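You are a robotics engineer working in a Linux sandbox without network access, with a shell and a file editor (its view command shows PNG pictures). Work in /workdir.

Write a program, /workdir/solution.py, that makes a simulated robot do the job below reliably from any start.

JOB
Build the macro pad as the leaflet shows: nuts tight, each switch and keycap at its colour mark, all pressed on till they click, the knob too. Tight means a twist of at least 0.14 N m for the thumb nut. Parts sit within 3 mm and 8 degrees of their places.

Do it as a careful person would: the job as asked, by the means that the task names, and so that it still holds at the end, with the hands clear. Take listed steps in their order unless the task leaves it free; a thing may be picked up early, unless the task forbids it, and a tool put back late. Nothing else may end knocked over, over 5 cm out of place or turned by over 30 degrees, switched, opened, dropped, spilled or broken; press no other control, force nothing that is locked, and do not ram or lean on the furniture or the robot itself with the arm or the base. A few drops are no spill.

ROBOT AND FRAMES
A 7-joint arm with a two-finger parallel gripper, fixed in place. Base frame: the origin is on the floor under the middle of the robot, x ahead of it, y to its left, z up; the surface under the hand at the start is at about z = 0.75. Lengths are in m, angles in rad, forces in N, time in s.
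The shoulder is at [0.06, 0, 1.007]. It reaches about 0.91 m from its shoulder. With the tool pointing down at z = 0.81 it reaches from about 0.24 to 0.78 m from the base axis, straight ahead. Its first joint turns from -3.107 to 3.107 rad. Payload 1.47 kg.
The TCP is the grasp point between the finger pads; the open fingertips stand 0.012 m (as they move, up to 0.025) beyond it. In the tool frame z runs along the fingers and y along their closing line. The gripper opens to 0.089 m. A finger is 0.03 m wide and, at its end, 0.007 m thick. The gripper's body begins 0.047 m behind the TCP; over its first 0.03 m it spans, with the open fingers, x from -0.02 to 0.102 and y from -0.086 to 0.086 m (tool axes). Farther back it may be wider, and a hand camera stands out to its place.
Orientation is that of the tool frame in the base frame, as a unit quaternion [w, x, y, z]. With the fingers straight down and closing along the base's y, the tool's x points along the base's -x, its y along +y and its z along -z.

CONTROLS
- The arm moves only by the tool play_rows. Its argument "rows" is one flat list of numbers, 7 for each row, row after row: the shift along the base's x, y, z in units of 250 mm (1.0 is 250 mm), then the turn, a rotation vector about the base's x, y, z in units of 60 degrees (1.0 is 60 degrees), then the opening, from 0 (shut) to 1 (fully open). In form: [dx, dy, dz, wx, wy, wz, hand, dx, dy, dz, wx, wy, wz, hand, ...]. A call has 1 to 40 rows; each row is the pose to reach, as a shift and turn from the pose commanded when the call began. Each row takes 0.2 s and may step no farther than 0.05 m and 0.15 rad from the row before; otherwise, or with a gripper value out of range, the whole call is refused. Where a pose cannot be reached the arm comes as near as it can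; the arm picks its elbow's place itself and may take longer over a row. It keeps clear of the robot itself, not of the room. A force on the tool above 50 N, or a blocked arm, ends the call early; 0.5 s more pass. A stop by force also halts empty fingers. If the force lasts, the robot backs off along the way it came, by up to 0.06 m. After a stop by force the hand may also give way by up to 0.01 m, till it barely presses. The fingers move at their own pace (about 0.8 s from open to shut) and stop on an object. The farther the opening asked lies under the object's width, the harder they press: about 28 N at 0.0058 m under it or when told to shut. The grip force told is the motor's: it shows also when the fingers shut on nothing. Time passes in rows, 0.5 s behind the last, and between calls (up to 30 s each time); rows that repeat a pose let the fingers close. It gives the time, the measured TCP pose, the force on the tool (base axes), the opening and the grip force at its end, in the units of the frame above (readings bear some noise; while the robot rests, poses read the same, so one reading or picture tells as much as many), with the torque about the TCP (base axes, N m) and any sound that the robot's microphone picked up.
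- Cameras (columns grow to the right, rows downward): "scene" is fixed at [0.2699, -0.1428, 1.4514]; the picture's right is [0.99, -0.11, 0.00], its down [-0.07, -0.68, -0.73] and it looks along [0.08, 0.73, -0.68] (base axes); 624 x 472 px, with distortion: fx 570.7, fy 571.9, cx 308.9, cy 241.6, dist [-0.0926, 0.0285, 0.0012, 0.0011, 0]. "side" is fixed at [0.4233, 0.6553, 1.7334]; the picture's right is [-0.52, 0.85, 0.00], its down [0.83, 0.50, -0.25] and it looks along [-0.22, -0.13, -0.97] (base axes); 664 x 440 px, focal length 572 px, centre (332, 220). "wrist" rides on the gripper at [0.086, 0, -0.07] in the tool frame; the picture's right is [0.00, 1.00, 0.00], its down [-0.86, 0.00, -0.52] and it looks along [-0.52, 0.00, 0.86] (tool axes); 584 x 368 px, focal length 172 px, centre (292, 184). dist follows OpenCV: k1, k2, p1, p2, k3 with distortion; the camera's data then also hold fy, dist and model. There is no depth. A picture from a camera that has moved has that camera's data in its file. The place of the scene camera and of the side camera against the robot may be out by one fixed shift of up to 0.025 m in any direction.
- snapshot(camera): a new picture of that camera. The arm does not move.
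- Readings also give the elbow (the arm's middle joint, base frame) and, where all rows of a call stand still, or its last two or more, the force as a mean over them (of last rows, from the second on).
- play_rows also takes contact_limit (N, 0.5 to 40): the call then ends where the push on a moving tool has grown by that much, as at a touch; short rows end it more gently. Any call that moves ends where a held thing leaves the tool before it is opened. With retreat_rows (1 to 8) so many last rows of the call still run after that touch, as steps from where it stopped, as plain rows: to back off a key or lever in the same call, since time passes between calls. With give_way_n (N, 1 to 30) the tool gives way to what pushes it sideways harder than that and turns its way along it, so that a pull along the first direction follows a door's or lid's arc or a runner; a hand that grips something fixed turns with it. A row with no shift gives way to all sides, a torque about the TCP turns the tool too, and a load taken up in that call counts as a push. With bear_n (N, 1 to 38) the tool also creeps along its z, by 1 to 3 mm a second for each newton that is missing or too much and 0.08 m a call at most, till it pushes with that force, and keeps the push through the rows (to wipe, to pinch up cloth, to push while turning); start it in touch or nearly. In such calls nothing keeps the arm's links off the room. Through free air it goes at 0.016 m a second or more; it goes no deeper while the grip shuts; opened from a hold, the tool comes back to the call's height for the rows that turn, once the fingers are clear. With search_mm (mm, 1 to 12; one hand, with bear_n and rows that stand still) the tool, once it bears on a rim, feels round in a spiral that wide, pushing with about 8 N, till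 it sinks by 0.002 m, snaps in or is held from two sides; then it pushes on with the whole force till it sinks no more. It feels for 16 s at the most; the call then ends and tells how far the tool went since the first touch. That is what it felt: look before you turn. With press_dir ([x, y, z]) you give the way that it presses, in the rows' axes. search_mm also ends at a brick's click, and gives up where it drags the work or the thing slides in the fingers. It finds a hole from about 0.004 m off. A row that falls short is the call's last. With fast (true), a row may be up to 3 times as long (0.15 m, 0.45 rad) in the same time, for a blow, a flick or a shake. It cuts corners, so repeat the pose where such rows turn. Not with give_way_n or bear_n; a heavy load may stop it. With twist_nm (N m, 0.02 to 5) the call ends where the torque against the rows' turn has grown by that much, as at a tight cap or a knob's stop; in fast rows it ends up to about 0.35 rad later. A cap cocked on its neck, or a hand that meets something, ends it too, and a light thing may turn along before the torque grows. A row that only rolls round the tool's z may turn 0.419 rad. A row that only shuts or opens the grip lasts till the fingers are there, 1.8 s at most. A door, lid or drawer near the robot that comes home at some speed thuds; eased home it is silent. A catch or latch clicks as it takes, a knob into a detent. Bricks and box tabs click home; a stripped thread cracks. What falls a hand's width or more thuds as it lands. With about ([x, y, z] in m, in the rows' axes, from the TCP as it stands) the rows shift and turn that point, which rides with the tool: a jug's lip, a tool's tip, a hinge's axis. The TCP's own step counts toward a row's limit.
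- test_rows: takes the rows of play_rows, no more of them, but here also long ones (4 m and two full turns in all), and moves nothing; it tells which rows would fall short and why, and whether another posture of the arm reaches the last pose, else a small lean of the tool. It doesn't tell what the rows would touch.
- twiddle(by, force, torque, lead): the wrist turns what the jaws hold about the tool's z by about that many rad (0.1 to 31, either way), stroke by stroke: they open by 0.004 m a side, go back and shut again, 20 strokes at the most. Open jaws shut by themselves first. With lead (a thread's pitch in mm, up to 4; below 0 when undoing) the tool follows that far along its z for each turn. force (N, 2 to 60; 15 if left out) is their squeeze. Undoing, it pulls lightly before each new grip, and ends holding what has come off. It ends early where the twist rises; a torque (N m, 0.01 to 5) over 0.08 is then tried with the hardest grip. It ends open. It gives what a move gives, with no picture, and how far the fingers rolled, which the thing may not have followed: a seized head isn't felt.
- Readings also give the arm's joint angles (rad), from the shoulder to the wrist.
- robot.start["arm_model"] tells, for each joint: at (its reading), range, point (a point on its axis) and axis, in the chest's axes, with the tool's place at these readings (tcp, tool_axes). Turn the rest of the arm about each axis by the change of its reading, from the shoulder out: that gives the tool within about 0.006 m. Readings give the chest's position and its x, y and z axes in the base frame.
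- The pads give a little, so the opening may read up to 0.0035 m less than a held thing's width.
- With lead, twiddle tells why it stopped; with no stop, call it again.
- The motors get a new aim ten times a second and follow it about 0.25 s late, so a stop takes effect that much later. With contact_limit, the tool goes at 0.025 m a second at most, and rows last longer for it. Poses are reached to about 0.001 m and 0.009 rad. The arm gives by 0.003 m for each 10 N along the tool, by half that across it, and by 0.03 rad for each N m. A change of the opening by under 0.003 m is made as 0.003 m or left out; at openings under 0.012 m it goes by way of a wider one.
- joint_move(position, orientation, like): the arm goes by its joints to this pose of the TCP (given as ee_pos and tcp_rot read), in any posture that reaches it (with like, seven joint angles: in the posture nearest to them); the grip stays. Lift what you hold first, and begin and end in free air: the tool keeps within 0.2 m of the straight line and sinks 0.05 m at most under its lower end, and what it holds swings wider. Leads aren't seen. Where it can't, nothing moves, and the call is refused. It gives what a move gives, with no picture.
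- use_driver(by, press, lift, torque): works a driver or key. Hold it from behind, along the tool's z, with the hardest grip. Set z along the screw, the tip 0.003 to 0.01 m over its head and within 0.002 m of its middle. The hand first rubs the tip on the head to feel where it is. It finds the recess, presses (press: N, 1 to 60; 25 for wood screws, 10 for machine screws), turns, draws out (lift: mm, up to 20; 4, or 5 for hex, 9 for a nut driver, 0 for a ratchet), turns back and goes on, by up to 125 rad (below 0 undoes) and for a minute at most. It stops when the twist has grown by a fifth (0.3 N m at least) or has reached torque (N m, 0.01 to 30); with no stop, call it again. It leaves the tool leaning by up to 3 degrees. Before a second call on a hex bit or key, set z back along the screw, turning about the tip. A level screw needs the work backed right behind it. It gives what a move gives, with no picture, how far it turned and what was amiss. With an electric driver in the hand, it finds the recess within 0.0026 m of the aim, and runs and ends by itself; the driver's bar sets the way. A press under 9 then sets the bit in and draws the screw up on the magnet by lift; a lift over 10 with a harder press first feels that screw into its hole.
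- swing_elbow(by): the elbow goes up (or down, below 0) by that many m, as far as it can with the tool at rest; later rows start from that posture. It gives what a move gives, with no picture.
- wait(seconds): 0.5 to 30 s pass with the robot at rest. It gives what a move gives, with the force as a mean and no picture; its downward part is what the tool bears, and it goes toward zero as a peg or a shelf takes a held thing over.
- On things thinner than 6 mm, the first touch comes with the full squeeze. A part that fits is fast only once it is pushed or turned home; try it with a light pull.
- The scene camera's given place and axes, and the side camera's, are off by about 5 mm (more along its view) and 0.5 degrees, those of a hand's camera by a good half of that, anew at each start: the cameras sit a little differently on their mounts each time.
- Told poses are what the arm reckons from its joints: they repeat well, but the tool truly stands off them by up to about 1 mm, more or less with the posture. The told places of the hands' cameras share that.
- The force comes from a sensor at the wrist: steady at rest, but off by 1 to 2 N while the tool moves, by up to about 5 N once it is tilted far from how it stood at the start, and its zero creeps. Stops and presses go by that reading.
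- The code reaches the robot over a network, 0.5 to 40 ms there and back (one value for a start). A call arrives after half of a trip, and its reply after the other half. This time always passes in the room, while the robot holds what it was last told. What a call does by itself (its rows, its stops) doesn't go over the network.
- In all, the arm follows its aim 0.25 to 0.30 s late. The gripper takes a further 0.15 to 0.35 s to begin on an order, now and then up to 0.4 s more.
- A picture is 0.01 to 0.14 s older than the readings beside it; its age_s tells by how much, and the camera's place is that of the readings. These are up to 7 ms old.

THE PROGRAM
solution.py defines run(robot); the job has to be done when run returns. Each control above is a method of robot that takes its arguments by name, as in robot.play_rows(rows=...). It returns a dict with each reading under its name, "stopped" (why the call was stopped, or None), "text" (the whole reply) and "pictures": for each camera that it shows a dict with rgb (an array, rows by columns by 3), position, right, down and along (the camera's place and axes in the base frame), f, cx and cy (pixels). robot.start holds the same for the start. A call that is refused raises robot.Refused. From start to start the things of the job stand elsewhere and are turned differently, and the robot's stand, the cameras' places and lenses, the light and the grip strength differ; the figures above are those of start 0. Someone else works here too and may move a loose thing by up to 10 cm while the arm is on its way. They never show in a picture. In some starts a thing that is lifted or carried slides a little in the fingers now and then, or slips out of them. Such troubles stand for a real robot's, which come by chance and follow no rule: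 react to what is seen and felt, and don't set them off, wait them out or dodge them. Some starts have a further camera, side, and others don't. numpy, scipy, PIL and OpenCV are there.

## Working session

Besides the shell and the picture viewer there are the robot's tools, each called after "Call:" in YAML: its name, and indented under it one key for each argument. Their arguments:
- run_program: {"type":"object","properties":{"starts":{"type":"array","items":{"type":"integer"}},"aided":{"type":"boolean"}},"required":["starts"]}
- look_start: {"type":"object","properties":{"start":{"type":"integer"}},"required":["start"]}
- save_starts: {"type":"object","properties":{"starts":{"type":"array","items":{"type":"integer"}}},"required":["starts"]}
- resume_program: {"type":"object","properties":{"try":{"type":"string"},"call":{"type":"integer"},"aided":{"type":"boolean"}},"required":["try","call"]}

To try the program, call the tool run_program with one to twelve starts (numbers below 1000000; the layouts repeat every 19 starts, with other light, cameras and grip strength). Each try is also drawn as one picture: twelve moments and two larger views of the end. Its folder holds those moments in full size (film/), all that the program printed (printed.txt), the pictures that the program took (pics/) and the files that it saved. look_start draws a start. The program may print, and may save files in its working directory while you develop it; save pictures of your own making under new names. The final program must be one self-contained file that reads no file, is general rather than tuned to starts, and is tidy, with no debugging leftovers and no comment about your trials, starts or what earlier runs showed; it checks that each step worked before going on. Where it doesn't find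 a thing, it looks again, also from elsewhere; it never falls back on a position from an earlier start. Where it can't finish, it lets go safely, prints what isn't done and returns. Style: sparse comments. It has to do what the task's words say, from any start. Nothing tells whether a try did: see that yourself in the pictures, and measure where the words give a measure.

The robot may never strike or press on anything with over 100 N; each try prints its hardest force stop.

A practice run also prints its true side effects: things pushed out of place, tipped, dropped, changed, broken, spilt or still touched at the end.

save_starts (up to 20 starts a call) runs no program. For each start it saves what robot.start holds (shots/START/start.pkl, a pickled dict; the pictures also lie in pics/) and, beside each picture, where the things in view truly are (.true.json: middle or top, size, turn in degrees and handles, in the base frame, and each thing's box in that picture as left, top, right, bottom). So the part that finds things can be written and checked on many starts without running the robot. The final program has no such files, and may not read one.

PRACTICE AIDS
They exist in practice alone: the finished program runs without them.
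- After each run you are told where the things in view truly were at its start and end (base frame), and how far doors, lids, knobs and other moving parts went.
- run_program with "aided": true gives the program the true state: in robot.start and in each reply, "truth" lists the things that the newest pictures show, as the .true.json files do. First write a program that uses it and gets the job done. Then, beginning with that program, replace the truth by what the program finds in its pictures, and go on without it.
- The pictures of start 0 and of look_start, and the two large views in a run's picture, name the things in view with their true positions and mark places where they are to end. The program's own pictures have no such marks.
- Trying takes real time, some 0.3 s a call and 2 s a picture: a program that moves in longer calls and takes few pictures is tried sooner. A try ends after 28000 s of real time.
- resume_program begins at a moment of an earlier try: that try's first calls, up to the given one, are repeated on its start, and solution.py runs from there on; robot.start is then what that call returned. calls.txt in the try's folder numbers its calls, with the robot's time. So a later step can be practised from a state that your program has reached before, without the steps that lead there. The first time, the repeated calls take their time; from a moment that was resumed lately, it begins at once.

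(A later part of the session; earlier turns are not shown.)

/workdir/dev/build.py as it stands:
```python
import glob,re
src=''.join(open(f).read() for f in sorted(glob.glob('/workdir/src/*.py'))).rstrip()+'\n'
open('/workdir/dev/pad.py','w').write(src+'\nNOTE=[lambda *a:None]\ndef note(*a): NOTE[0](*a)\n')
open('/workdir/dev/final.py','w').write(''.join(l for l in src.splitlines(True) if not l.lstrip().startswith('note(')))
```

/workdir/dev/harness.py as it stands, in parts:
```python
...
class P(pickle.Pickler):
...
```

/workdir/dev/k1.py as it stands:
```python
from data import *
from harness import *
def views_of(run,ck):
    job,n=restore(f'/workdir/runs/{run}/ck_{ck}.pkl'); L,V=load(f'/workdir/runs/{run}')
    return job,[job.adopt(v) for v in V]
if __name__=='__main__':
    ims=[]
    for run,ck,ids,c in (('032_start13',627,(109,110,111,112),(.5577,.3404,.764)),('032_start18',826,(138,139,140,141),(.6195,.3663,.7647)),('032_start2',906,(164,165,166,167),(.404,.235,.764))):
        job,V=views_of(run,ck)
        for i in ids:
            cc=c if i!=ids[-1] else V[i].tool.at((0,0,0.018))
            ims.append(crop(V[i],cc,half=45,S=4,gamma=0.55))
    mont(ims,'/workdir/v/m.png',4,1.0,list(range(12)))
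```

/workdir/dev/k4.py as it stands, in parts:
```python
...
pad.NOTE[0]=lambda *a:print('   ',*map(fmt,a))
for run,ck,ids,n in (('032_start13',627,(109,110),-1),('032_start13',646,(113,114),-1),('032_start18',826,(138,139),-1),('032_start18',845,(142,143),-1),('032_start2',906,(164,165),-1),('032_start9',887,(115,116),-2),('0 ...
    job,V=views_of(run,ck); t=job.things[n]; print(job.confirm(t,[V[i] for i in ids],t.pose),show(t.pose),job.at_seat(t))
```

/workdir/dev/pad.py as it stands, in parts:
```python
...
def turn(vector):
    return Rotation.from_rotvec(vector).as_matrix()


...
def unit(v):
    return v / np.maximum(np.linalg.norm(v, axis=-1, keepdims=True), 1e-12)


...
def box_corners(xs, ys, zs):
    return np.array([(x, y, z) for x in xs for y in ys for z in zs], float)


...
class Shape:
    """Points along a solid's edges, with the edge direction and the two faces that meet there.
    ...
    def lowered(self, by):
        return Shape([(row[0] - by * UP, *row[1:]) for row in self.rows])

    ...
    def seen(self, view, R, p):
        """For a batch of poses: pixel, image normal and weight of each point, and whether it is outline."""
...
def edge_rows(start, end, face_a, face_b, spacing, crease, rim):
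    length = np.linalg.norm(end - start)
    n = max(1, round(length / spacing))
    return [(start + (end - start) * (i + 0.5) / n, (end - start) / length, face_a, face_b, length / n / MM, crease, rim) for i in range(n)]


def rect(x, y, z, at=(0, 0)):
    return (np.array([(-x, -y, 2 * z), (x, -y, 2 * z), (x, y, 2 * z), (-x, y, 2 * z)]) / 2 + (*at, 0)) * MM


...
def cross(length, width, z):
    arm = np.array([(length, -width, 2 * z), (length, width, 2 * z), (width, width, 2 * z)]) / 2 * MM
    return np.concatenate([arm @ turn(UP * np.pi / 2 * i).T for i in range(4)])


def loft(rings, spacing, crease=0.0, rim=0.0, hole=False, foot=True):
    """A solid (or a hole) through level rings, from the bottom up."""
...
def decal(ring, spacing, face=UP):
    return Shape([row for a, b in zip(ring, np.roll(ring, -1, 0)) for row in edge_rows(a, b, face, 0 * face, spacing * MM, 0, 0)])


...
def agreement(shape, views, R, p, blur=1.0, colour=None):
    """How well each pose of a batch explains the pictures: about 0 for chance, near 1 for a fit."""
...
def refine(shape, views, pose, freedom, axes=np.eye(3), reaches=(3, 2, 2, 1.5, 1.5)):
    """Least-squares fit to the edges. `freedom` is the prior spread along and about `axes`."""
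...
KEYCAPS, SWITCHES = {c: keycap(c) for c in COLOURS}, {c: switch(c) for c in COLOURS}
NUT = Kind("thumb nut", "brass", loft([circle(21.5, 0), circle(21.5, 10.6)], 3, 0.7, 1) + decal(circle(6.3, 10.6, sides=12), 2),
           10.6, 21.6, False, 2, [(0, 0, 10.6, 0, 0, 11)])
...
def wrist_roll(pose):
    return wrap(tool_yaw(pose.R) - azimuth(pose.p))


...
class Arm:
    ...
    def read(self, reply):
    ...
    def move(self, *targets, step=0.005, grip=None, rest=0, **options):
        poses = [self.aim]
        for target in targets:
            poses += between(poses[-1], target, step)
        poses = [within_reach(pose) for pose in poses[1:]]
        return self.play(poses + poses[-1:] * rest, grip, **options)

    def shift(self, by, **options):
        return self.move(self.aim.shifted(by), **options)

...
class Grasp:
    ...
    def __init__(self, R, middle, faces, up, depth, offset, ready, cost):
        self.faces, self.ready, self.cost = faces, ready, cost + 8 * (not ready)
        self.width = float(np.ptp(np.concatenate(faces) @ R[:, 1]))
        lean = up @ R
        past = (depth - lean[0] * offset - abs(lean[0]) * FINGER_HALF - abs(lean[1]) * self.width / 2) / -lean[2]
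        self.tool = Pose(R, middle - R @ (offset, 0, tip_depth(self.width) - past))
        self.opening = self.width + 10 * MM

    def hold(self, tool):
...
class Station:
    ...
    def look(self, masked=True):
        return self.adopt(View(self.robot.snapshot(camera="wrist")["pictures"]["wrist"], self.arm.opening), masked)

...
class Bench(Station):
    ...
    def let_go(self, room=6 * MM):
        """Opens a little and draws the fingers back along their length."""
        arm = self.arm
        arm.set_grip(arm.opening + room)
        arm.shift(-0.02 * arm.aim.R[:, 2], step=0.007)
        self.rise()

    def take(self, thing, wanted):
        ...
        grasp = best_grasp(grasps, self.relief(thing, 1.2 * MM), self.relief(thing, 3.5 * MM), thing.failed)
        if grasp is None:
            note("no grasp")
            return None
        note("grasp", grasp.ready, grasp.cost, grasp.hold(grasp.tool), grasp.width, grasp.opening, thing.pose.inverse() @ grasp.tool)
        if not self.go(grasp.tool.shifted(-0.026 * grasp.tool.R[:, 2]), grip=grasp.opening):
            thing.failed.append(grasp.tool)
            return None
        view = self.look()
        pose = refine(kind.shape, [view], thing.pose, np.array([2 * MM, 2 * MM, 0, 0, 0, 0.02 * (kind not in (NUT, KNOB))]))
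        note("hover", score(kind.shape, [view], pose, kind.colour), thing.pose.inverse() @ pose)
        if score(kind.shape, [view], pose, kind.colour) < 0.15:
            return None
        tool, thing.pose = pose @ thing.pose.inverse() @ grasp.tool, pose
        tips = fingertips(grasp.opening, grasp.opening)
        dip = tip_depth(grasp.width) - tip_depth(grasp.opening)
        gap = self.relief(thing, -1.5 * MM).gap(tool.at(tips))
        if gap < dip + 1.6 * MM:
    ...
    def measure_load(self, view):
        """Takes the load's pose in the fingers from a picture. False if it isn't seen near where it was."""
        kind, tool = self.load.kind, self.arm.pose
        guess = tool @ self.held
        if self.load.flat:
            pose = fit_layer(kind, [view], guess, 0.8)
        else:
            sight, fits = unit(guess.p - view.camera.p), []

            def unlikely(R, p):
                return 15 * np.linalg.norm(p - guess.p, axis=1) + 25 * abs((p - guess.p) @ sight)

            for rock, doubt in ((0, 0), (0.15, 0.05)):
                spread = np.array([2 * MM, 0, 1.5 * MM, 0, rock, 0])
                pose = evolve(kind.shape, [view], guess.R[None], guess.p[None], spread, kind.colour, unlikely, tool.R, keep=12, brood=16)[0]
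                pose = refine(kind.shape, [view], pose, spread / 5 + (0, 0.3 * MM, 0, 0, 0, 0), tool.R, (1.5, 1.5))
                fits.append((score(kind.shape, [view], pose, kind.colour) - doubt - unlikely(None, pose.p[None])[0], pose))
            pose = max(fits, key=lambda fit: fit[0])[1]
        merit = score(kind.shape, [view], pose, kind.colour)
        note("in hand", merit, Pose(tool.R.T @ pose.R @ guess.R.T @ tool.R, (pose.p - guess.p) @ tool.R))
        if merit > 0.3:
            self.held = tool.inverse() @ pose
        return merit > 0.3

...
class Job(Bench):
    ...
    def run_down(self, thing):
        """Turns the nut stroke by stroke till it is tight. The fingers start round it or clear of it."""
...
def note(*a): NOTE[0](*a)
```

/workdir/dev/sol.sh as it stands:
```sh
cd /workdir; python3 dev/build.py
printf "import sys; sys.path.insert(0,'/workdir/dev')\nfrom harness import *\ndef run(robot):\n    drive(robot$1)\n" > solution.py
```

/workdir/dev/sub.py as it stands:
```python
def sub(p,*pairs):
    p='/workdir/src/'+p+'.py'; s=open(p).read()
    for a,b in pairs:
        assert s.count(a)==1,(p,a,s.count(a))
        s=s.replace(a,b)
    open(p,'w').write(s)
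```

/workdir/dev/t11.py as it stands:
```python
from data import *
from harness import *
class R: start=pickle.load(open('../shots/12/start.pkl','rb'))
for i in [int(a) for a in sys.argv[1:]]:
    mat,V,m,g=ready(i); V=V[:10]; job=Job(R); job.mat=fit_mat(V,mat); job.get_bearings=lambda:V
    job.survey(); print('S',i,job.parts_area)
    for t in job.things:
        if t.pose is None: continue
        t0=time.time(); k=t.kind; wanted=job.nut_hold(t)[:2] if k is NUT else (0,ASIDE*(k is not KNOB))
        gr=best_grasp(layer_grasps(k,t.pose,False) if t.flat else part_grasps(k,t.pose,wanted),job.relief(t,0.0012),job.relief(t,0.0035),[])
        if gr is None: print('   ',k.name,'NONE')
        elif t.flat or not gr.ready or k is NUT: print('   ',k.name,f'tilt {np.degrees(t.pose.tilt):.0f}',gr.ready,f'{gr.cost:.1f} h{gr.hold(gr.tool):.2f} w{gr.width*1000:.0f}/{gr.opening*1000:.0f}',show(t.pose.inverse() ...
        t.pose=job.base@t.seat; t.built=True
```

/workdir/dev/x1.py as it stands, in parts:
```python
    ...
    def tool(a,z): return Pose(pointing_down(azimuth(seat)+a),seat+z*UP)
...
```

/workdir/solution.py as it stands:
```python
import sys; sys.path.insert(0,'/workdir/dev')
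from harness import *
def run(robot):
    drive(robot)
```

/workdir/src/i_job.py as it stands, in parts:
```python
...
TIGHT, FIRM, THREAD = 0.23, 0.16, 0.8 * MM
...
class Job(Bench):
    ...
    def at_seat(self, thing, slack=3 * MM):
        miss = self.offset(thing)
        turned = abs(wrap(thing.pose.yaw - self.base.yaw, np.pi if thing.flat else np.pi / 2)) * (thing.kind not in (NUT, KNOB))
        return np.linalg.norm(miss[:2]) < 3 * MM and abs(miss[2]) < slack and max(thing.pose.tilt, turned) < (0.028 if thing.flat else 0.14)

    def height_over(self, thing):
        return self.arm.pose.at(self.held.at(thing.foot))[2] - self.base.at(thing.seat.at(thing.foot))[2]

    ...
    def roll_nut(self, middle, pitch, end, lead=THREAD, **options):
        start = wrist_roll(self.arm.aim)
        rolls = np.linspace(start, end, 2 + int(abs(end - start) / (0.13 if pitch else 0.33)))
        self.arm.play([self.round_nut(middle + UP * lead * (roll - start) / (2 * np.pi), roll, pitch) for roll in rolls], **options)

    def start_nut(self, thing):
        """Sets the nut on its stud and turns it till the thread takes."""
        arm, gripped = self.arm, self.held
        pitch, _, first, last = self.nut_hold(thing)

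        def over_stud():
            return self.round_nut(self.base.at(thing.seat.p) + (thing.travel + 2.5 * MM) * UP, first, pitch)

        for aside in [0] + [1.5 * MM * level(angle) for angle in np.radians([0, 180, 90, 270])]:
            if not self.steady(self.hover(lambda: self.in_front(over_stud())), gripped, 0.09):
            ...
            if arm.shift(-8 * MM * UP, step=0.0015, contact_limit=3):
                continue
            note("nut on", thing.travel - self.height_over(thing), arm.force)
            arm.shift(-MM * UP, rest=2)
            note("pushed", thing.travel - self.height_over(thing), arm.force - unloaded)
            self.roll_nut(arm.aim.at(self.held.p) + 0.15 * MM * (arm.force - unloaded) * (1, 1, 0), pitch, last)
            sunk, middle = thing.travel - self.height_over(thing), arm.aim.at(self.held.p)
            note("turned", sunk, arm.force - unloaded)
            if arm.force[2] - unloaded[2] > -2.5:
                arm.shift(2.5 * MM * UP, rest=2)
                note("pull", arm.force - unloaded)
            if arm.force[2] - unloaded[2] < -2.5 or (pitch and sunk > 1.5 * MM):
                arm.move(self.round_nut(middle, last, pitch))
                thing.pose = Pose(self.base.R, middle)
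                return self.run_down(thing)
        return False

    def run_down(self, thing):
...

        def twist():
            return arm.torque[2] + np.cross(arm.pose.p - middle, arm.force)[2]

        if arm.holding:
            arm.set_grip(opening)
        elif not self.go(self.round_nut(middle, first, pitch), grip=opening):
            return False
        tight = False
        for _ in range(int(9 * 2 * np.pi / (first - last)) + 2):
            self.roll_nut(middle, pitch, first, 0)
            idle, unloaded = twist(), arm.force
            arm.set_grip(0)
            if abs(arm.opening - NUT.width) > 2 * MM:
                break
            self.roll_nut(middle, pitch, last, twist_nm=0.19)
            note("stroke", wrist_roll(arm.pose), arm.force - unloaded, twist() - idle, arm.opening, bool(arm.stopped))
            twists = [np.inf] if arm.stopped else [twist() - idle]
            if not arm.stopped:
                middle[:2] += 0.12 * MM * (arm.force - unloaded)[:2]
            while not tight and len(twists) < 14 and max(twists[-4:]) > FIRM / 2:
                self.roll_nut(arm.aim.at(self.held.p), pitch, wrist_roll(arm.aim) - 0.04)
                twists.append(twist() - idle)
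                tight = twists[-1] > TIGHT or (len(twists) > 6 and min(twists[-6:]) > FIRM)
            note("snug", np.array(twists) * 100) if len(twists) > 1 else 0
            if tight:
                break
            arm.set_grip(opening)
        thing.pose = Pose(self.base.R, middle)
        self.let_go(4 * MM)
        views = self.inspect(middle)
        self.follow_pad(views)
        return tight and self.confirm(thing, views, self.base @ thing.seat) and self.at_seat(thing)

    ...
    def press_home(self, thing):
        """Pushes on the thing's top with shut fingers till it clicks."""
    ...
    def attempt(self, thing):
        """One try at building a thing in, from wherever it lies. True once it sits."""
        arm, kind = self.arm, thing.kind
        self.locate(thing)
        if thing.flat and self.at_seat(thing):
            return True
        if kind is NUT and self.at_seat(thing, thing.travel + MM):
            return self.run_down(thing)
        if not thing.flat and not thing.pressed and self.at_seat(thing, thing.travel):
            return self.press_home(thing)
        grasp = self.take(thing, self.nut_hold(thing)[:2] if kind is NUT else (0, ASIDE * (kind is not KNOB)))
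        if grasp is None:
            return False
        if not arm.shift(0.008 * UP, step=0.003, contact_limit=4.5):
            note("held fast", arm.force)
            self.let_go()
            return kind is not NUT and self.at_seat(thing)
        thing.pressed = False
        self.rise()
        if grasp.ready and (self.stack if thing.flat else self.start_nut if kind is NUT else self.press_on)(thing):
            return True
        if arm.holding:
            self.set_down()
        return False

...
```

View /workdir/v/m.png

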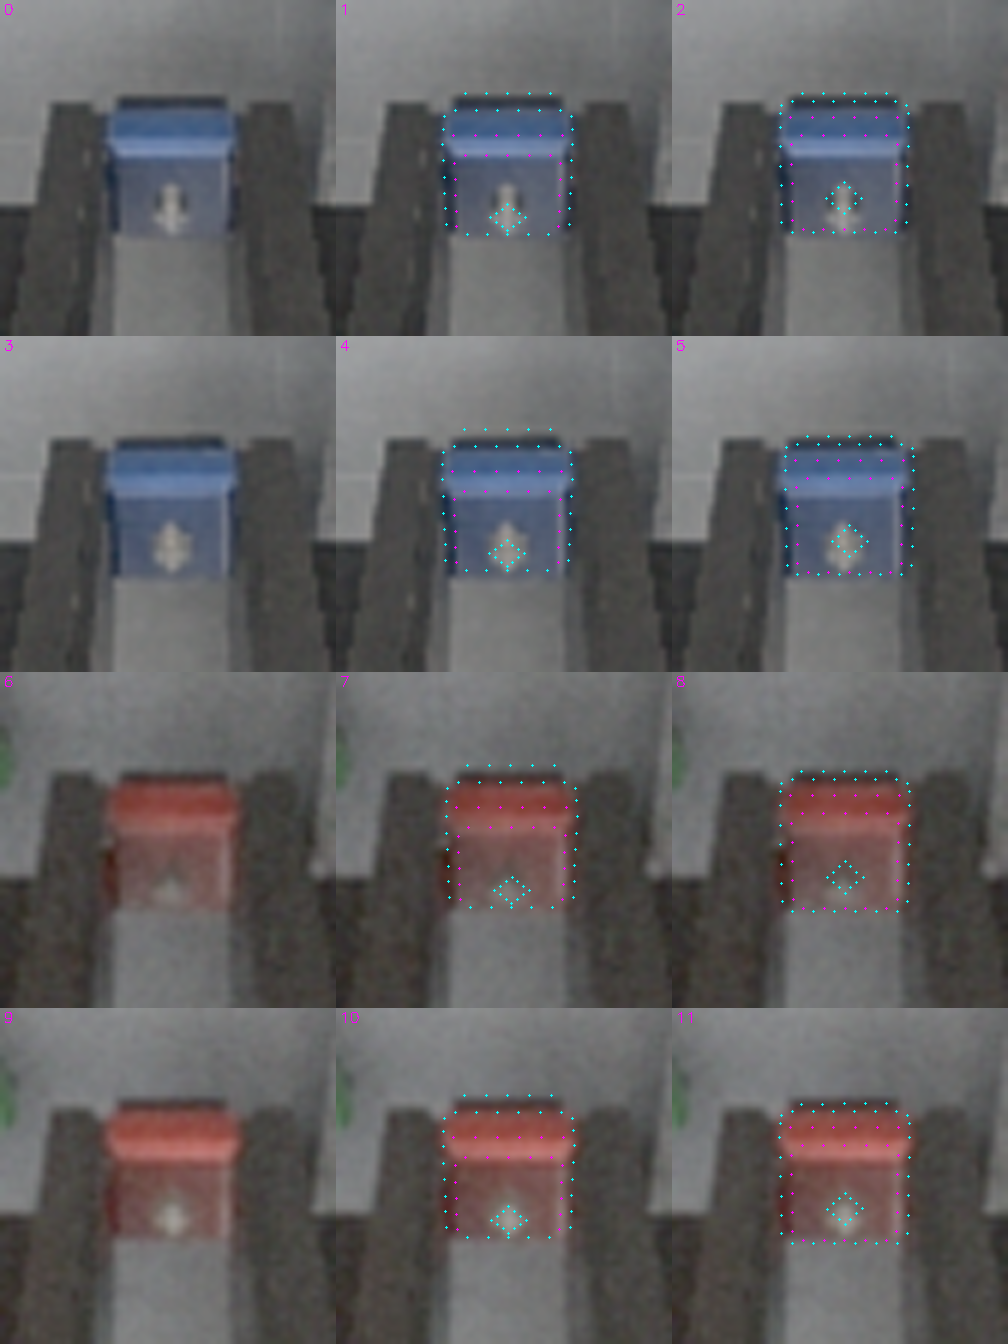

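```bash
cd /workdir/dev; cat > k5.py <<'E'
from k1 import *
import re
from multiprocessing import Pool
data=[]
for run in ('032_start2','032_start13','032_start18','032_start9'):
    lines=open(f'/workdir/runs/{run}/out.txt').read().splitlines(); ck=[l for l in lines if l.startswith('-- red switch')][0].split()[4]
    job,V=views_of(run,ck); seen=set(); name=None
    for a,b in zip(lines,lines[1:]):
        if a.startswith('--'): name=' '.join(a.split()[1:3])
        if name and name.endswith(' switch') and ' pad ' in a and 'in hand' in b and name not in seen:
            seen.add(name); data.append((V[int(re.split('[/ ]',b)[1])-1],name.split()[0]))
print(len(data))
def make(q):
    fw,fz,hw,z0,z1,tw,tz,sz,cr=q
    foot = rect(fw,fw,fz)
    body = [row for a, b in zip(foot, np.roll(foot, -1, 0)) for row in edge_rows(a, b, unit(unit((a + b)*(1,1,0)) - 0.3 * UP), 0 * UP, 2.5 * MM, 0, 0)]
    housing = loft([rect(hw,hw,z0), rect(hw,hw,z1), rect(tw,tw,tz)], 2.5, cr, 1)
    return (housing + Shape(body) + decal(cross(4.1, 1.3, sz), 2)).lowered(7.7*MM)
sh=box_corners(np.arange(-1.5,1.6,0.25)*MM,np.array([-0.4,0,0.4])*MM,np.array([-0.4,0,0.4])*MM)
def ev(q,tilt=0):
    s=make(q); out=[]
    for v,c in data:
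        R=v.tool.R@turn(EY*tilt)@np.diag([1.,-1,-1]); p=v.tool.at(sh+(0.005,0,0.0232))
        out.append(agreement(s,[v],np.tile(R,(len(p),1,1)),p,1.0,c).max())
    return np.array(out)
def m(q): return ev(q).mean()
q=np.array([13.6,0,15.5,4.8,9.7,12.6,11.6,15.4,0.3]); print(m(q),[ev(q,t).mean().round(3) for t in (-0.25,-0.12,0.12,0.25)])
with Pool(8) as P:
  for it in range(2):
    for j in (0,3,4,5,6,7,2):
        c=[q+np.eye(9)[j]*d for d in np.arange(-1.5,1.6,0.3)*(0.4 if j==2 else 1)]; r=P.map(m,c); q=c[int(np.argmax(r))]
    print(q,max(r),[ev(q,t).mean().round(3) for t in (-0.25,-0.12,0.12,0.25)])
E
nproc; time python3 k5.py
```

```text
2
24
0.5579028382621221 [np.float64(0.55), np.float64(0.547), np.float64(0.526), np.float64(0.473)]
[13.3  0.  16.1  3.6  9.7 12.3 11.9 15.7  0.3] 0.5672102726837809 [np.float64(0.555), np.float64(0.556), np.float64(0.561), np.float64(0.553)]
[11.8   0.   16.22  3.6  10.   12.3  11.9  16.6   0.3 ] 0.5712410356117786 [np.float64(0.555), np.float64(0.567), np.float64(0.566), np.float64(0.56)]
real	0m7.148s
user	0m6.825s
sys	0m2.522s
```

```bash
cd /workdir/dev; cat > /tmp/e.py <<'E'
import sys; sys.path.insert(0,'/workdir/dev')
from sub import sub
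sub('h_bench',("((0, 0), (0.15, 0.05))","((0, 0), (0.15, 0.12))"))
sub('i_job',
("""            if arm.force[2] - unloaded[2] > -2.5:
                arm.shift(2.5 * MM * UP, rest=2)
                note("pull", arm.force - unloaded)
            if arm.force[2] - unloaded[2] < -2.5 or (pitch and sunk > 1.5 * MM):
""","""            if self.held_fast(unloaded) or (pitch and sunk > 1.5 * MM):
"""),
("""    def start_nut(self, thing):
""","""    def held_fast(self, unloaded):
        \"\"\"A light pull, in short steps, so that the pad isn't lifted along.\"\"\"
        arm = self.arm
        for _ in range(4):
            if arm.force[2] - unloaded[2] > -2.2:
                arm.shift(2 * MM * UP, rest=2)
                note("pull", arm.force - unloaded)
        return arm.force[2] - unloaded[2] < -2.2

    def start_nut(self, thing):
"""),
("""        tight = False
        for _ in range(int(9""","""        firm = 0
        for _ in range(int(9"""),
("""            twists = [np.inf] if arm.stopped else [twist() - idle]
            if not arm.stopped:
                middle[:2] += 0.12 * MM * (arm.force - unloaded)[:2]
            while not tight and len(twists) < 14 and max(twists[-4:]) > FIRM / 2:
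                self.roll_nut(arm.aim.at(self.held.p), pitch, wrist_roll(arm.aim) - 0.04)
                twists.append(twist() - idle)
                tight = twists[-1] > TIGHT or (len(twists) > 6 and min(twists[-6:]) > FIRM)
            note("snug", np.array(twists) * 100) if len(twists) > 1 else 0
            if tight:
                break
""","""            twists, steps = [twist() - idle], 4 if arm.stopped else 14
            if not arm.stopped:
                middle[:2] += 0.12 * MM * (arm.force - unloaded)[:2]
            if arm.stopped or twists[0] > FIRM / 2:
                while len(twists) <= steps and twists[-1] < TIGHT:
                    self.roll_nut(arm.aim.at(self.held.p), pitch, wrist_roll(arm.aim) - 0.04)
                    twists.append(twist() - idle)
                note("snug", np.array(twists) * 100)
                # a weak grip rides over the knurl before the full twist, so a lesser one counts if it comes back
                firm += 3 if twists[-1] > TIGHT else np.mean(sorted(twists)[-2:]) > FIRM
            if firm >= 3:
                break
"""),
("return tight and self.confirm","return firm >= 3 and self.confirm"),
("range(int(9 * 2 * np.pi / (first - last)) + 2)","range(int(9 * 2 * np.pi / (first - last)) + 5)"),
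("""        if not arm.shift(0.008 * UP, step=0.003, contact_limit=4.5):
            note("held fast", arm.force)
""","""        if seated and self.held_fast(unloaded):
            note("held fast", arm.force)
            arm.shift(-UP * self.height_over(thing))
"""),
("""        if not thing.flat and not thing.pressed and self.at_seat(thing, thing.travel):
            return self.press_home(thing)
""","""        seated, unloaded = not thing.flat and self.at_seat(thing, thing.travel + 3 * MM), arm.force
        if seated and not thing.pressed:
            return self.press_home(thing)
"""),
("""            return kind is not NUT and self.at_seat(thing)
        thing.pressed = False
""","""            return self.at_seat(thing)
        thing.pressed = False
        if not arm.shift(0.008 * UP, step=0.003, contact_limit=5):
            note("snagged", arm.force)
            self.let_go()
            return False
"""),
("if kind is NUT and self.at_seat(thing, thing.travel + MM):","if kind is NUT and self.at_seat(thing, thing.travel + 3 * MM):"),
)
E
python3 /tmp/e.py; cd ..; bash dev/sol.sh; sed -n '/def attempt/,/def build_in/p' src/i_job.py; grep -h -B1 -A1 "try \[0 0 0" runs/032_start13/out.txt | grep try
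```

```text
    def attempt(self, thing):
        """One try at building a thing in, from wherever it lies. True once it sits."""
        arm, kind = self.arm, thing.kind
        self.locate(thing)
        if thing.flat and self.at_seat(thing):
            return True
        if kind is NUT and self.at_seat(thing, thing.travel + 3 * MM):
            return self.run_down(thing)
        seated, unloaded = not thing.flat and self.at_seat(thing, thing.travel + 3 * MM), arm.force
        if seated and not thing.pressed:
            return self.press_home(thing)
        grasp = self.take(thing, self.nut_hold(thing)[:2] if kind is NUT else (0, ASIDE * (kind is not KNOB)))
        if grasp is None:
            return False
        if seated and self.held_fast(unloaded):
            note("held fast", arm.force)
            arm.shift(-UP * self.height_over(thing))
            self.let_go()
            return self.at_seat(thing)
        thing.pressed = False
        if not arm.shift(0.008 * UP, step=0.003, contact_limit=5):
            note("snagged", arm.force)
            self.let_go()
            return False
        self.rise()
        if grasp.ready and (self.stack if thing.flat else self.start_nut if kind is NUT else self.press_on)(thing):
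            return True
        if arm.holding:
            self.set_down()
        return False

    def build_in(self, thing):
58/21 try [0 0 0]mm [0.5 0.4 -10.4]y0.2t[0.2 -0.2] [-0.2 0.6 -0.7] False
86/29 try [0 0 0]mm [-0.2 0.2 -8.9]y-0.1t[0.1 0] [0.2 0.1 -0.8] False
113/37 try [0 0 0]mm [0.1 0.1 -8.6]y-0.1t[0.1 -0.1] [0.4 -0.1 -0.6] False
```

```bash
cd /workdir/dev; cat > /tmp/e.py <<'E'
import sys; sys.path.insert(0,'/workdir/dev')
from sub import sub
sub('i_job',
("""        if kind is NUT and self.at_seat(thing, thing.travel + 3 * MM):
            return self.run_down(thing)
        seated, unloaded = not thing.flat and self.at_seat(thing, thing.travel + 3 * MM), arm.force
        if seated and not thing.pressed:
            return self.press_home(thing)
""","""        seated = not thing.flat and self.at_seat(thing, thing.travel + 3 * MM)
        if seated and not thing.pressed:
            thing.pressed = True
            return self.run_down(thing) if kind is NUT else self.press_home(thing)
"""),
("""        if seated and self.held_fast(unloaded):
            note("held fast", arm.force)
            arm.shift(-UP * self.height_over(thing))
            self.let_go()
            return self.at_seat(thing)
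        thing.pressed = False
""","""        thing.pressed, gripped_at = False, arm.aim
        if seated and self.held_fast(grasp.unloaded):
            note("held fast", arm.force)
            arm.move(gripped_at)
            self.let_go()
            return kind is not NUT and self.at_seat(thing, 2 * MM)
"""))
sub('h_bench',("""        view = self.look()
        pose = refine(kind.shape, [view], thing.pose, np.array([2""","""        view, grasp.unloaded = self.look(), arm.force
        pose = refine(kind.shape, [view], thing.pose, np.array([2"""))
sub('f_grasp',("self.opening = self.width + 10 * MM\n","self.opening, self.unloaded = self.width + 10 * MM, None\n"))
E
python3 /tmp/e.py; cd ..; bash dev/sol.sh; cat > dev/sum.sh <<'E'
# compact summary of a batch: bash dev/sum.sh 033
for d in /workdir/runs/$1_*; do echo "== $(basename $d) $(tail -2 $d/out.txt | tr '\n' ' ' | cut -c1-110) $(grep -c Traceback $d/printed.txt)tb"
 python3 - $d <<'P'
import sys,re,collections
L=open(sys.argv[1]+'/out.txt').read().splitlines(); A=collections.OrderedDict(); ev=[]
for l in L:
    if l.startswith('--'):
        n=l[3:].split(' call ')[0]; A.setdefault(n,[]).append(l.split(' call ')[1].split()[0])
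    m=re.match(r'(\d+)/\d+ (SLIPPED|search [a-z]|find pad|missed|no grasp|twin|held fast|snagged|fly stopped|missing \[\')',l)
    if m: ev.append(m.group(1)+':'+m.group(2).replace(' ','_'))
print('   ',' '.join(f"{n.replace(' ','_')}@{','.join(c)}" for n,c in A.items() if len(c)>1+(n=='thumb nut')),'|',' '.join(ev[:30]),'| tries',sum(' try ' in l for l in L))
P
done
E
bash dev/sum.sh 032
```

```text
== 032_start1 STUCK the spacer won't go on end 835 577s  0tb
    circuit_board@36,47,59,71,83 spacer@152,181,266,297,374,405,487,516,594,625,712,748 | 27:missing_[' 46:missed 58:missed 70:missed 82:missed 123:find_pad | tries 83
== 032_start12 STUCK the spacer won't go on end 766 496s  0tb
    spacer@64,95,180,209,290,320,404,450,538,569,654,684 |  | tries 83
== 032_start13 STUCK the knob won't go on end 856 826s  0tb
    thumb_nut@121,205,226 red_switch@305,327 knob@627,646,665,684,703,722,741,760,779,798,817,836 |  | tries 3
== 032_start18 STUCK the knob won't go on end 1055 1073s  0tb
    circuit_board@36,54,120,132 thumb_nut@221,346,366 red_switch@503,521 knob@826,845,864,883,902,921,940,959,978,997,1016,1035 | 131:missed 137:search_c 270:find_pad | tries 15
== 032_start2 ALL DONE end 994 983s  0tb
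    circuit_board@36,54 thumb_nut@141,263,283 blue_switch@475,498,520,542,564,586,608,631,654,676 orange_keycap@754,774 blue_keycap@844,863 knob@906,925,944,963 |  | tries 3
== 032_start9 STUCK the fingers can't get at the purple keycap end 912 917s  0tb
    thumb_nut@173,357,469,488 yellow_keycap@781,800 blue_keycap@846,865 purple_keycap@887,907 |  | tries 13
```

Call:
run_program:
  starts: [100,101,102,103,104,105,106,107,108,109]

```text
start 100: the simulator could not run this start; take another

start 101: the simulator could not run this start; take another

start 102: the simulator could not run this start; take another

start 103: the program ran to its end; ended at 1332 s after 739 calls; force stops 0; side effects: none; picture: runs/033_start103/film.png
truly, at the start (base frame, m): circuit board middle [0.739, 0.474, 0.769], turned -124.0 degrees; spacer frame middle [0.538, 0.405, 0.766], turned 95.0 degrees; switch plate middle [0.605, 0.4, 0.765], turned -90.0 degrees; thumb nut middle [0.641, -0.055, 0.761], turned -94.0 degrees; thumb nut middle [0.624, -0.119, 0.761], turned 159.0 degrees; red key switch middle [0.571, 0.096, 0.764], turned -10.0 degrees; orange key switch middle [0.6, 0.225, 0.764], turned -90.0 degrees; yellow key switch middle [0.6, -0.025, 0.764], turned -90.0 degrees; green key switch middle [0.571, 0.205, 0.764], turned 176.0 degrees; blue key switch middle [0.578, 0.009, 0.764], turned -4.0 degrees; purple key switch middle [0.6, 0.125, 0.764], turned -90.0 degrees; red keycap middle [0.514, 0.193, 0.761], turned 15.0 degrees; orange keycap middle [0.478, 0.028, 0.761], turned -47.0 degrees; yellow keycap middle [0.468, 0.148, 0.759], turned -105.0 degrees; green keycap middle [0.505, -0.051, 0.761], turned 37.0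 degrees; blue keycap middle [0.535, 0.24, 0.761], turned 152.0 degrees
truly, at the end (base frame, m): circuit board middle [0.688, 0.139, 0.779], turned -91.0 degrees; spacer frame middle [0.688, 0.141, 0.774], turned -91.0 degrees; switch plate middle [0.688, 0.139, 0.776], turned -91.0 degrees; thumb nut middle [0.695, 0.039, 0.783], turned -106.0 degrees; thumb nut middle [0.698, 0.241, 0.783], turned -66.0 degrees; red key switch middle [0.689, 0.211, 0.78], turned 89.0 degrees; orange key switch middle [0.689, 0.189, 0.78], turned 89.0 degrees; yellow key switch middle [0.689, 0.166, 0.78], turned 179.0 degrees; green key switch middle [0.689, 0.144, 0.78], turned -91.0 degrees; blue key switch middle [0.688, 0.121, 0.78], turned -1.0 degrees; purple key switch middle [0.688, 0.099, 0.78], turned -91.0 degrees; red keycap middle [0.689, 0.211, 0.79], turned -1.0 degrees; orange keycap middle [0.689, 0.189, 0.79], turned -1.0 degrees; yellow keycap middle [0.689, 0.166, 0.79], turned 89.0 degrees; green keycap middle [0.689, 0.144, 0.79], turned 89.0 degrees; blue keycap middle [0.688, 0.121, 0.79], turned -90.0 degrees

start 104: the program ran to its end; ended at 1230 s after 704 calls; force stops 0; side effects: none; picture: runs/033_start104/film.png
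truly, at the start (base frame, m): circuit board middle [0.167, 0.816, 0.774], turned -92.0 degrees; spacer frame middle [0.048, 0.63, 0.763], turned -44.0 degrees; switch plate middle [0.145, 0.711, 0.765], turned -45.0 degrees; thumb nut middle [0.502, 0.415, 0.761], turned 24.0 degrees; thumb nut middle [0.592, 0.398, 0.759], turned 116.0 degrees; red key switch middle [0.371, 0.477, 0.764], turned -45.0 degrees; orange key switch middle [0.265, 0.583, 0.764], turned -45.0 degrees; yellow key switch middle [0.434, 0.378, 0.764], turned -137.0 degrees; green key switch middle [0.308, 0.581, 0.764], turned -2.0 degrees; blue key switch middle [0.406, 0.442, 0.764], turned -45.0 degrees; purple key switch middle [0.323, 0.475, 0.764], turned -143.0 degrees; red keycap middle [0.251, 0.499, 0.761], turned -45.0 degrees; orange keycap middle [0.374, 0.352, 0.761], turned -34.0 degrees; yellow keycap middle [0.251, 0.409, 0.759], turned 48.0 degrees; green keycap middle [0.392, 0.316, 0.761], turned 5.0 degrees; blue keycap middle [0.151, 0.509, 0.759], turned 120.0 degrees
truly, at the end (base frame, m): circuit board middle [0.389, 0.586, 0.779], turned -45.0 degrees; spacer frame middle [0.389, 0.586, 0.774], turned -45.0 degrees; switch plate middle [0.389, 0.587, 0.776], turned -45.0 degrees; thumb nut middle [0.465, 0.521, 0.783], turned 107.0 degrees; thumb nut middle [0.323, 0.664, 0.783], turned -170.0 degrees; red key switch middle [0.338, 0.638, 0.78], turned -45.0 degrees; orange key switch middle [0.354, 0.623, 0.78], turned -45.0 degrees; yellow key switch middle [0.369, 0.607, 0.78], turned -45.0 degrees; green key switch middle [0.385, 0.591, 0.78], turned 134.0 degrees; blue key switch middle [0.401, 0.575, 0.78], turned 135.0 degrees; purple key switch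 middle [0.417, 0.559, 0.78], turned -45.0 degrees; red keycap middle [0.338, 0.638, 0.79], turned -46.0 degrees; orange keycap middle [0.354, 0.623, 0.79], turned 134.0 degrees; yellow keycap middle [0.369, 0.607, 0.79], turned 44.0 degrees; green keycap middle [0.385, 0.591, 0.79], turned 135.0 degrees; blue keycap middle [0.401, 0.575, 0.79], turned 135.0 degrees

start 105: the simulator could not run this start; take another

start 106: the program ran to its end; ended at 1265 s after 732 calls; force stops 1, the hardest at 50 N; side effects: none; picture: runs/033_start106/film.png
truly, at the start (base frame, m): circuit board middle [0.163, 0.61, 0.775], turned -47.0 degrees; spacer frame middle [0.119, 0.543, 0.766], turned -45.0 degrees; switch plate middle [0.18, 0.605, 0.765], turned -45.0 degrees; thumb nut middle [0.543, 0.362, 0.761], turned -45.0 degrees; thumb nut middle [0.579, 0.288, 0.761], turned 75.0 degrees; red key switch middle [0.379, 0.355, 0.764], turned -107.0 degrees; orange key switch middle [0.3, 0.477, 0.764], turned -45.0 degrees; yellow key switch middle [0.477, 0.301, 0.764], turned -45.0 degrees; green key switch middle [0.336, 0.457, 0.764], turned 101.0 degrees; blue key switch middle [0.431, 0.318, 0.764], turned 109.0 degrees; purple key switch middle [0.409, 0.424, 0.764], turned -153.0 degrees; red keycap middle [0.286, 0.393, 0.761], turned -45.0 degrees; orange keycap middle [0.385, 0.258, 0.761], turned 172.0 degrees; yellow keycap middle [0.254, 0.337, 0.759], turned -177.0 degrees; green keycap middle [0.402, 0.214, 0.761], turned -13.0 degrees; blue keycap middle [0.208, 0.395, 0.761], turned 62.0 degrees
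truly, at the end (base frame, m): circuit board middle [0.424, 0.482, 0.779], turned -45.0 degrees; spacer frame middle [0.425, 0.482, 0.774], turned -45.0 degrees; switch plate middle [0.424, 0.483, 0.776], turned -45.0 degrees; thumb nut middle [0.502, 0.417, 0.783], turned 30.0 degrees; thumb nut middle [0.358, 0.559, 0.783], turned 92.0 degrees; red key switch middle [0.374, 0.533, 0.78], turned -45.0 degrees; orange key switch middle [0.389, 0.518, 0.78], turned -45.0 degrees; yellow key switch middle [0.405, 0.502, 0.78], turned 135.0 degrees; green key switch middle [0.421, 0.486, 0.78], turned 135.0 degrees; blue key switch middle [0.437, 0.47, 0.78], turned 135.0 degrees; purple key switch middle [0.453, 0.454, 0.78], turned -45.0 degrees; red keycap middle [0.374, 0.533, 0.79], turned -45.0 degrees; orange keycap middle [0.389, 0.518, 0.79], turned -45.0 degrees; yellow keycap middle [0.405, 0.502, 0.79], turned -135.0 degrees; green keycap middle [0.421, 0.486, 0.79], turned 136.0 degrees; blue keycap middle [0.437, 0.47, 0.79], turned 43.0 degrees

start 107: the program ran to its end; ended at 1220 s after 691 calls; force stops 0; side effects: none; picture: runs/033_start107/film.png
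truly, at the start (base frame, m): circuit board middle [0.269, 0.615, 0.773], turned -45.0 degrees; spacer frame middle [0.15, 0.52, 0.766], turned 142.0 degrees; switch plate middle [0.215, 0.569, 0.765], turned -45.0 degrees; thumb nut middle [0.583, 0.299, 0.761], turned 148.0 degrees; thumb nut middle [0.677, 0.298, 0.76], turned 150.0 degrees; red key switch middle [0.428, 0.32, 0.764], turned -132.0 degrees; orange key switch middle [0.336, 0.442, 0.764], turned -45.0 degrees; yellow key switch middle [0.513, 0.265, 0.764], turned -45.0 degrees; green key switch middle [0.373, 0.456, 0.764], turned 52.0 degrees; blue key switch middle [0.501, 0.298, 0.764], turned 65.0 degrees; purple key switch middle [0.372, 0.375, 0.764], turned 125.0 degrees; red keycap middle [0.322, 0.357, 0.761], turned -45.0 degrees; orange keycap middle [0.438, 0.241, 0.761], turned 100.0 degrees; yellow keycap middle [0.302, 0.302, 0.761], turned 3.0 degrees; green keycap middle [0.481, 0.218, 0.761], turned -139.0 degrees; blue keycap middle [0.243, 0.396, 0.761], turned 168.0 degrees
truly, at the end (base frame, m): circuit board middle [0.46, 0.444, 0.779], turned -45.0 degrees; spacer frame middle [0.459, 0.445, 0.774], turned -45.0 degrees; switch plate middle [0.459, 0.444, 0.776], turned -45.0 degrees; thumb nut middle [0.536, 0.379, 0.783], turned -159.0 degrees; thumb nut middle [0.394, 0.522, 0.783], turned -139.0 degrees; red key switch middle [0.408, 0.495, 0.78], turned -135.0 degrees; orange key switch middle [0.424, 0.479, 0.78], turned 45.0 degrees; yellow key switch middle [0.44, 0.463, 0.78], turned -45.0 degrees; green key switch middle [0.456, 0.447, 0.78], turned 134.0 degrees; blue key switch middle [0.472, 0.431, 0.78], turned -135.0 degrees; purple key switch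 middle [0.488, 0.415, 0.78], turned 135.0 degrees; red keycap middle [0.408, 0.495, 0.79], turned -45.0 degrees; orange keycap middle [0.424, 0.479, 0.79], turned 135.0 degrees; yellow keycap middle [0.44, 0.463, 0.79], turned 45.0 degrees; green keycap middle [0.456, 0.447, 0.79], turned 44.0 degrees; blue keycap middle [0.472, 0.431, 0.79], turned -46.0 degrees

start 108: the program ran to its end; ended at 1392 s after 781 calls; force stops 0; side effects: none; picture: runs/033_start108/film.png
truly, at the start (base frame, m): circuit board middle [0.238, 0.797, 0.765], turned 106.0 degrees; spacer frame middle [0.119, 0.614, 0.766], turned -45.0 degrees; switch plate middle [0.18, 0.675, 0.765], turned -45.0 degrees; thumb nut middle [0.529, 0.414, 0.761], turned -113.0 degrees; thumb nut middle [0.619, 0.36, 0.761], turned 6.0 degrees; red key switch middle [0.399, 0.461, 0.764], turned 141.0 degrees; orange key switch middle [0.292, 0.567, 0.764], turned -171.0 degrees; yellow key switch middle [0.503, 0.362, 0.764], turned -119.0 degrees; green key switch middle [0.317, 0.54, 0.764], turned 66.0 degrees; blue key switch middle [0.461, 0.42, 0.764], turned 112.0 degrees; purple key switch middle [0.349, 0.471, 0.764], turned 126.0 degrees; red keycap middle [0.26, 0.451, 0.761], turned -78.0 degrees; orange keycap middle [0.423, 0.374, 0.761], turned -66.0 degrees; yellow keycap middle [0.305, 0.412, 0.761], turned -150.0 degrees; green keycap middle [0.462, 0.321, 0.761], turned -61.0 degrees; blue keycap middle [0.259, 0.533, 0.761], turned -16.0 degrees
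truly, at the end (base frame, m): circuit board middle [0.423, 0.55, 0.779], turned -46.0 degrees; spacer frame middle [0.424, 0.549, 0.774], turned -46.0 degrees; switch plate middle [0.424, 0.55, 0.776], turned -46.0 degrees; thumb nut middle [0.499, 0.483, 0.783], turned -40.0 degrees; thumb nut middle [0.359, 0.628, 0.783], turned 102.0 degrees; red key switch middle [0.373, 0.601, 0.78], turned 134.0 degrees; orange key switch middle [0.389, 0.585, 0.78], turned -46.0 degrees; yellow key switch middle [0.405, 0.569, 0.78], turned 44.0 degrees; green key switch middle [0.421, 0.553, 0.78], turned 44.0 degrees; blue key switch middle [0.436, 0.537, 0.78], turned -136.0 degrees; purple key switch middle [0.452, 0.521, 0.78], turned -136.0 degrees; red keycap middle [0.373, 0.601, 0.79], turned -45.0 degrees; orange keycap middle [0.389, 0.585, 0.79], turned -46.0 degrees; yellow keycap middle [0.405, 0.569, 0.79], turned -136.0 degrees; green keycap middle [0.421, 0.553, 0.79], turned 135.0 degrees; blue keycap middle [0.436, 0.537, 0.79], turned 135.0 degrees

start 109: the simulator could not run this start; take another
```

```bash
cd /workdir; ls runs | tail -11; bash dev/sum.sh 033; grep -n -B3 -A4 "force" runs/033_start106/out.txt | cut -c1-220 | head -30; grep -h "snug" runs/033*/out.txt | cut -c1-80
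```

```text
032_start9
033_start100
033_start101
033_start102
033_start103
033_start104
033_start105
033_start106
033_start107
033_start108
033_start109
== 033_start100 27/12 switch plate 0.55 [287.2 568.9 763.4]y-45.0t[0 0.1] 27/12 base 0.58 [535.7 449.6 754.8]y-45.0t[0 0]  0tb
     |  | tries 0
== 033_start101 27/12 circuit board 0.78 [275.1 586.1 764.4]y-39.7t[-1.6 1.6] 27/12 spacer 0.87 [213.5 459.4 763.9]y140.8t[-0. 0tb
     |  | tries 0
== 033_start102 27/12 circuit board 0.74 [237.6 609.6 763.4]y164.9t[-1.5 1.5] 27/12 spacer 0.89 [155.1 507.8 762.9]y-45.1t[-1. 0tb
     |  | tries 0
== 033_start103 ALL DONE end 739 1794s  0tb
    thumb_nut@169,180,260,273,290,302 yellow_switch@437,449 yellow_keycap@607,626 | 180:SLIPPED 270:snagged 302:SLIPPED 306:search_t 449:SLIPPED | tries 12
== 033_start104 ALL DONE end 704 1765s  0tb
    thumb_nut@122,211,234 yellow_keycap@530,549 blue_keycap@591,610 purple_keycap@633,652 |  | tries 3
== 033_start105 27/12 circuit board 0.74 [268.2 708.3 760.8]y37.0t[-1 5.9] 27/12 spacer 0.86 [276.7 446.7 761.7]y117.7t[1.6 2. 0tb
     |  | tries 0
== 033_start106   #732 play_rows [0.4748, 0.4311, 0.9516] F [1.0, 0.8, -0.1] o 0.0 stops so far: 1, the hardest at 50 N end 73 0tb
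    circuit_board@36,47,66,83 yellow_keycap@585,604 | 27:missing_[' 46:missed 52:search_c 66:SLIPPED 70:search_c 83:SLIPPED 87:search_c 169:search_s 385:search_r | tries 3
== 033_start107 ALL DONE end 691 1768s  0tb
    thumb_nut@132,212,232 yellow_keycap@535,554 purple_keycap@620,639 | 346:search_o | tries 5
== 033_start108 ALL DONE end 781 1808s  0tb
    thumb_nut@127,217,233,246,262,275,288,301,318,331,347,366 red_switch@446,453 | 243:snagged 272:snagged 285:snagged 298:snagged 327:held_fast 458:search_r | tries 4
== 033_start109 27/12 circuit board 0.76 [199.5 645 761.4]y159.7t[1.8 2.7] 27/12 spacer 0.88 [118.7 473.1 763.2]y-44.9t[-0.8 0 0tb
     |  | tries 0
11-40/18 confirm circuit board 0.80 [162.8 610.7 764.9]y-46.7t[0.6 -0.8]
12-40/18 grasp True 0.0m 1.00 54.0m 64.0m [0 0 18.8]y180.0t[0 0]v
13-43/19 hover 0.80 [-0.4 -0 0]y0.0t[0 0]
14:  #45 play_rows [0.1608, 0.6135, 0.7922] F [-1.1, -0.8, 4.1] o 0.0099 stops so far: 1, the hardest at 50 N | stopped in row 1: the force on the tool passed its limit at 50 N (the readings are from after the stop); the
15-45/19 gripped 9.9m 1.70 [-1.1 -0.8 4.1] 1.4m
16-  #46 play_rows [0.162, 0.6133, 0.7909] F [-0.2, -0.5, 0.0] o 0.064 stops so far: 1, the hardest at 50 N
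17-46/19 missed 1.4m
18-  #47 play_rows [0.1613, 0.6131, 0.8117] F [-0.1, -0.2, 0.1] o 0.064 stops so far: 1, the hardest at 50 N
254/49 snug [-21 16 24]
284/56 snug [-9 21 27.9]
380/67 snug [-20 18 23 23]
199/44 snug [-0 21 16 18 13]
205/44 snug [-1 23]
310/55 snug [-8 21 23]
273/70 snug [-10 15 15 21 21]
282/70 snug [0.1 21.1 16.1 16.1 14.1]
287/70 snug [-4 25]
369/76 snug [-12 12 14 18 20]
375/76 snug [0 25]
206/44 snug [-13 21 28]
309/54 snug [-13 18 22.9 25.9]
205/44 snug [-3 19 23 23 21]
211/44 snug [15 31]
227/48 snug [-4 26]
256/55 snug [-7 24]
312/68 snug [-3 23 27]
341/75 snug [1.1 26]
440/85 snug [-16.9 19 23]
```

```bash
cd /workdir; free -m; cat /sys/fs/cgroup/memory.max /sys/fs/cgroup/memory.events 2>/dev/null; cd dev; /usr/bin/time -v python3 t11.py 5 2>&1 | grep -E "Maximum res|Elapsed"; cd ..; grep -v "^  #" runs/033_start106/out.txt | cut -c1-130 | sed -n '3,62p'; grep -c "ALL DONE" runs/033_start106/out.txt
```

```text
               total        used        free      shared  buff/cache   available
Mem:            3984         352        3220          13         640        3631
Swap:              0           0           0
27/12 circuit board 0.78 [162.9 610.9 765]y-46.7t[-0 -0.1]
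27/12 spacer 0.87 [118.4 543.7 763.6]y-45.0t[-0.8 1]
27/12 switch plate 31.8m [443.4 295.2 760.5]y160.0t[9.3 -5.1]
27/12 base 0.80 [423.8 481.2 755.7]y-45.0t[0 0]
27/12 missing ['switch plate']
36/16 pad 0.76 0.66 [-0.5 0.1 0]y-0.1t[0 0]
36/16 bases [422.6 482.3 755.1]y-45.0t[0 0] [424.5 480.8 755.5]y-45.1t[0 0] 0.34
-- circuit board call 36 674s
40/18 confirm circuit board 0.80 [162.8 610.7 764.9]y-46.7t[0.6 -0.8]
40/18 grasp True 0.0m 1.00 54.0m 64.0m [0 0 18.8]y180.0t[0 0]v
43/19 hover 0.80 [-0.4 -0 0]y0.0t[0 0]
45/19 gripped 9.9m 1.70 [-1.1 -0.8 4.1] 1.4m
46/19 missed 1.4m
-- circuit board call 47 690s
52/21 confirm circuit board 0.19 [165.4 612.8 762]y-47.7t[5 -3.1]
52/21 search circuit board [177.2 627.3 764.9]y-48.6t[-0.2 0.3]
56/23 confirm circuit board 0.77 [177.2 627 765.1]y-48.5t[0.4 -0.2]
56/23 grasp True 0.84 0.35 54.0m 64.0m [6.4 0 22.2]y180.0t[0 16]v
59/24 hover 0.78 [0 0.1 -0]y-0.1t[0 -0]
61/24 gripped 53.6m 22.80 [-0.3 -1.5 3.8] 2.6m
65/25 pad 0.52 0.68 [0.1 -0 0]y-0.0t[0 0]
66/25 SLIPPED [412.8 468.1 769.9]y-45.0t[-0.1 0]
-- circuit board call 66 710s
70/27 confirm circuit board 0.14 [409.8 463.3 767.7]y137.5t[-3.1 4.4]
70/27 search circuit board [396.8 452.7 770.3]y-40.4t[-2 1.9]
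74/29 confirm circuit board 0.76 [396.9 452.5 770.4]y-40.4t[-1.6 1.2]
74/29 grasp True 0.84 0.35 54.0m 64.0m [-7.5 0 26.3]y0.0t[0 -16]v
77/30 hover 0.83 [-0.5 0 0]y0.0t[0 -0]
78/30 touched [0.3 0.2 -2.2]mm 2.3m
80/30 gripped 53.6m 22.90 [-0.1 -0.3 3.2] -1.1m
83/30 SLIPPED [373.5 432.7 771.3]y-44.9t[0.1 0.1]
-- circuit board call 83 731s
87/32 confirm circuit board 0.26 [387.8 441.4 771.7]y134.9t[-2.3 2.8]
87/32 search circuit board [383.3 439.2 771.1]y-52.0t[-1.6 1]
91/34 confirm circuit board 0.79 [383.5 439 770.9]y-51.9t[-1.5 0.9]
91/34 grasp True 0.84 0.35 54.0m 64.0m [7.1 0 24.9]y-180.0t[-0 16]v
94/35 hover 0.77 [-0.2 -0.1 -0]y0.0t[0 -0]
95/35 touched [0 0.3 -2.2]mm 2.3m
97/35 gripped 54.1m 22.60 [0.9 0.4 2.9] -1.2m
102/36 pad 0.53 0.72 [0.1 -0.1 0]y-0.0t[0 0]
106/37 in hand 0.73 [0 -0.2 1.2]y-0.2t[-0.4 0.2]
110/37 try [0 0 0]mm [-0 -0.3 -10.4]y-0.0t[0.1 0.2] [0.1 0 -0.1] False
111/38 in hand 0.74 [0.5 0.4 0.2]y-0.2t[-0.3 -0.3]
118/40 confirm circuit board 0.59 [424.4 480.6 769]y-44.9t[0.5 -0.4]
118/40 BUILT circuit board
-- spacer call 118 766s
122/42 confirm spacer 0.91 [118.3 543.9 763.6]y-45.0t[-0.4 0.4]
122/42 grasp True 0.0m 1.00 54.0m 64.0m [0 -0 18.8]y180.0t[-0 -0]v
125/43 hover 0.91 [0.1 -0.1 -0]y-0.0t[0 0]
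127/43 gripped 54.1m 22.90 [0.4 0.2 0.4] -0.5m
132/44 pad 0.80 0.82 [1 -0.5 0]y-0.0t[0 0]
136/45 in hand 0.87 [0.4 -0.3 -0.1]y-0.0t[-0.8 0]
140/45 try [0 0 0]mm [-0.6 0 -5.1]y0.2t[-0.5 0.2] [0.1 1 -0.1] True
141/46 in hand 0.88 [-0.3 0.2 -0.1]y0.1t[0.2 0]
148/48 confirm spacer 0.89 [424.5 481.3 771.5]y-45.0t[-0.5 0.5]
148/48 BUILT spacer
-- switch plate call 148 794s
169/58 search switch plate [180.1 605 763.9]y-44.9t[-0.1 0.3]
173/60 confirm switch plate 0.73 [180.2 605.1 763.5]y-45.0t[-0.1 0.5]
173/60 grasp True 0.0m 1.00 54.0m 64.0m [0 0 18.8]y180.0t[0 -0]v
1
```

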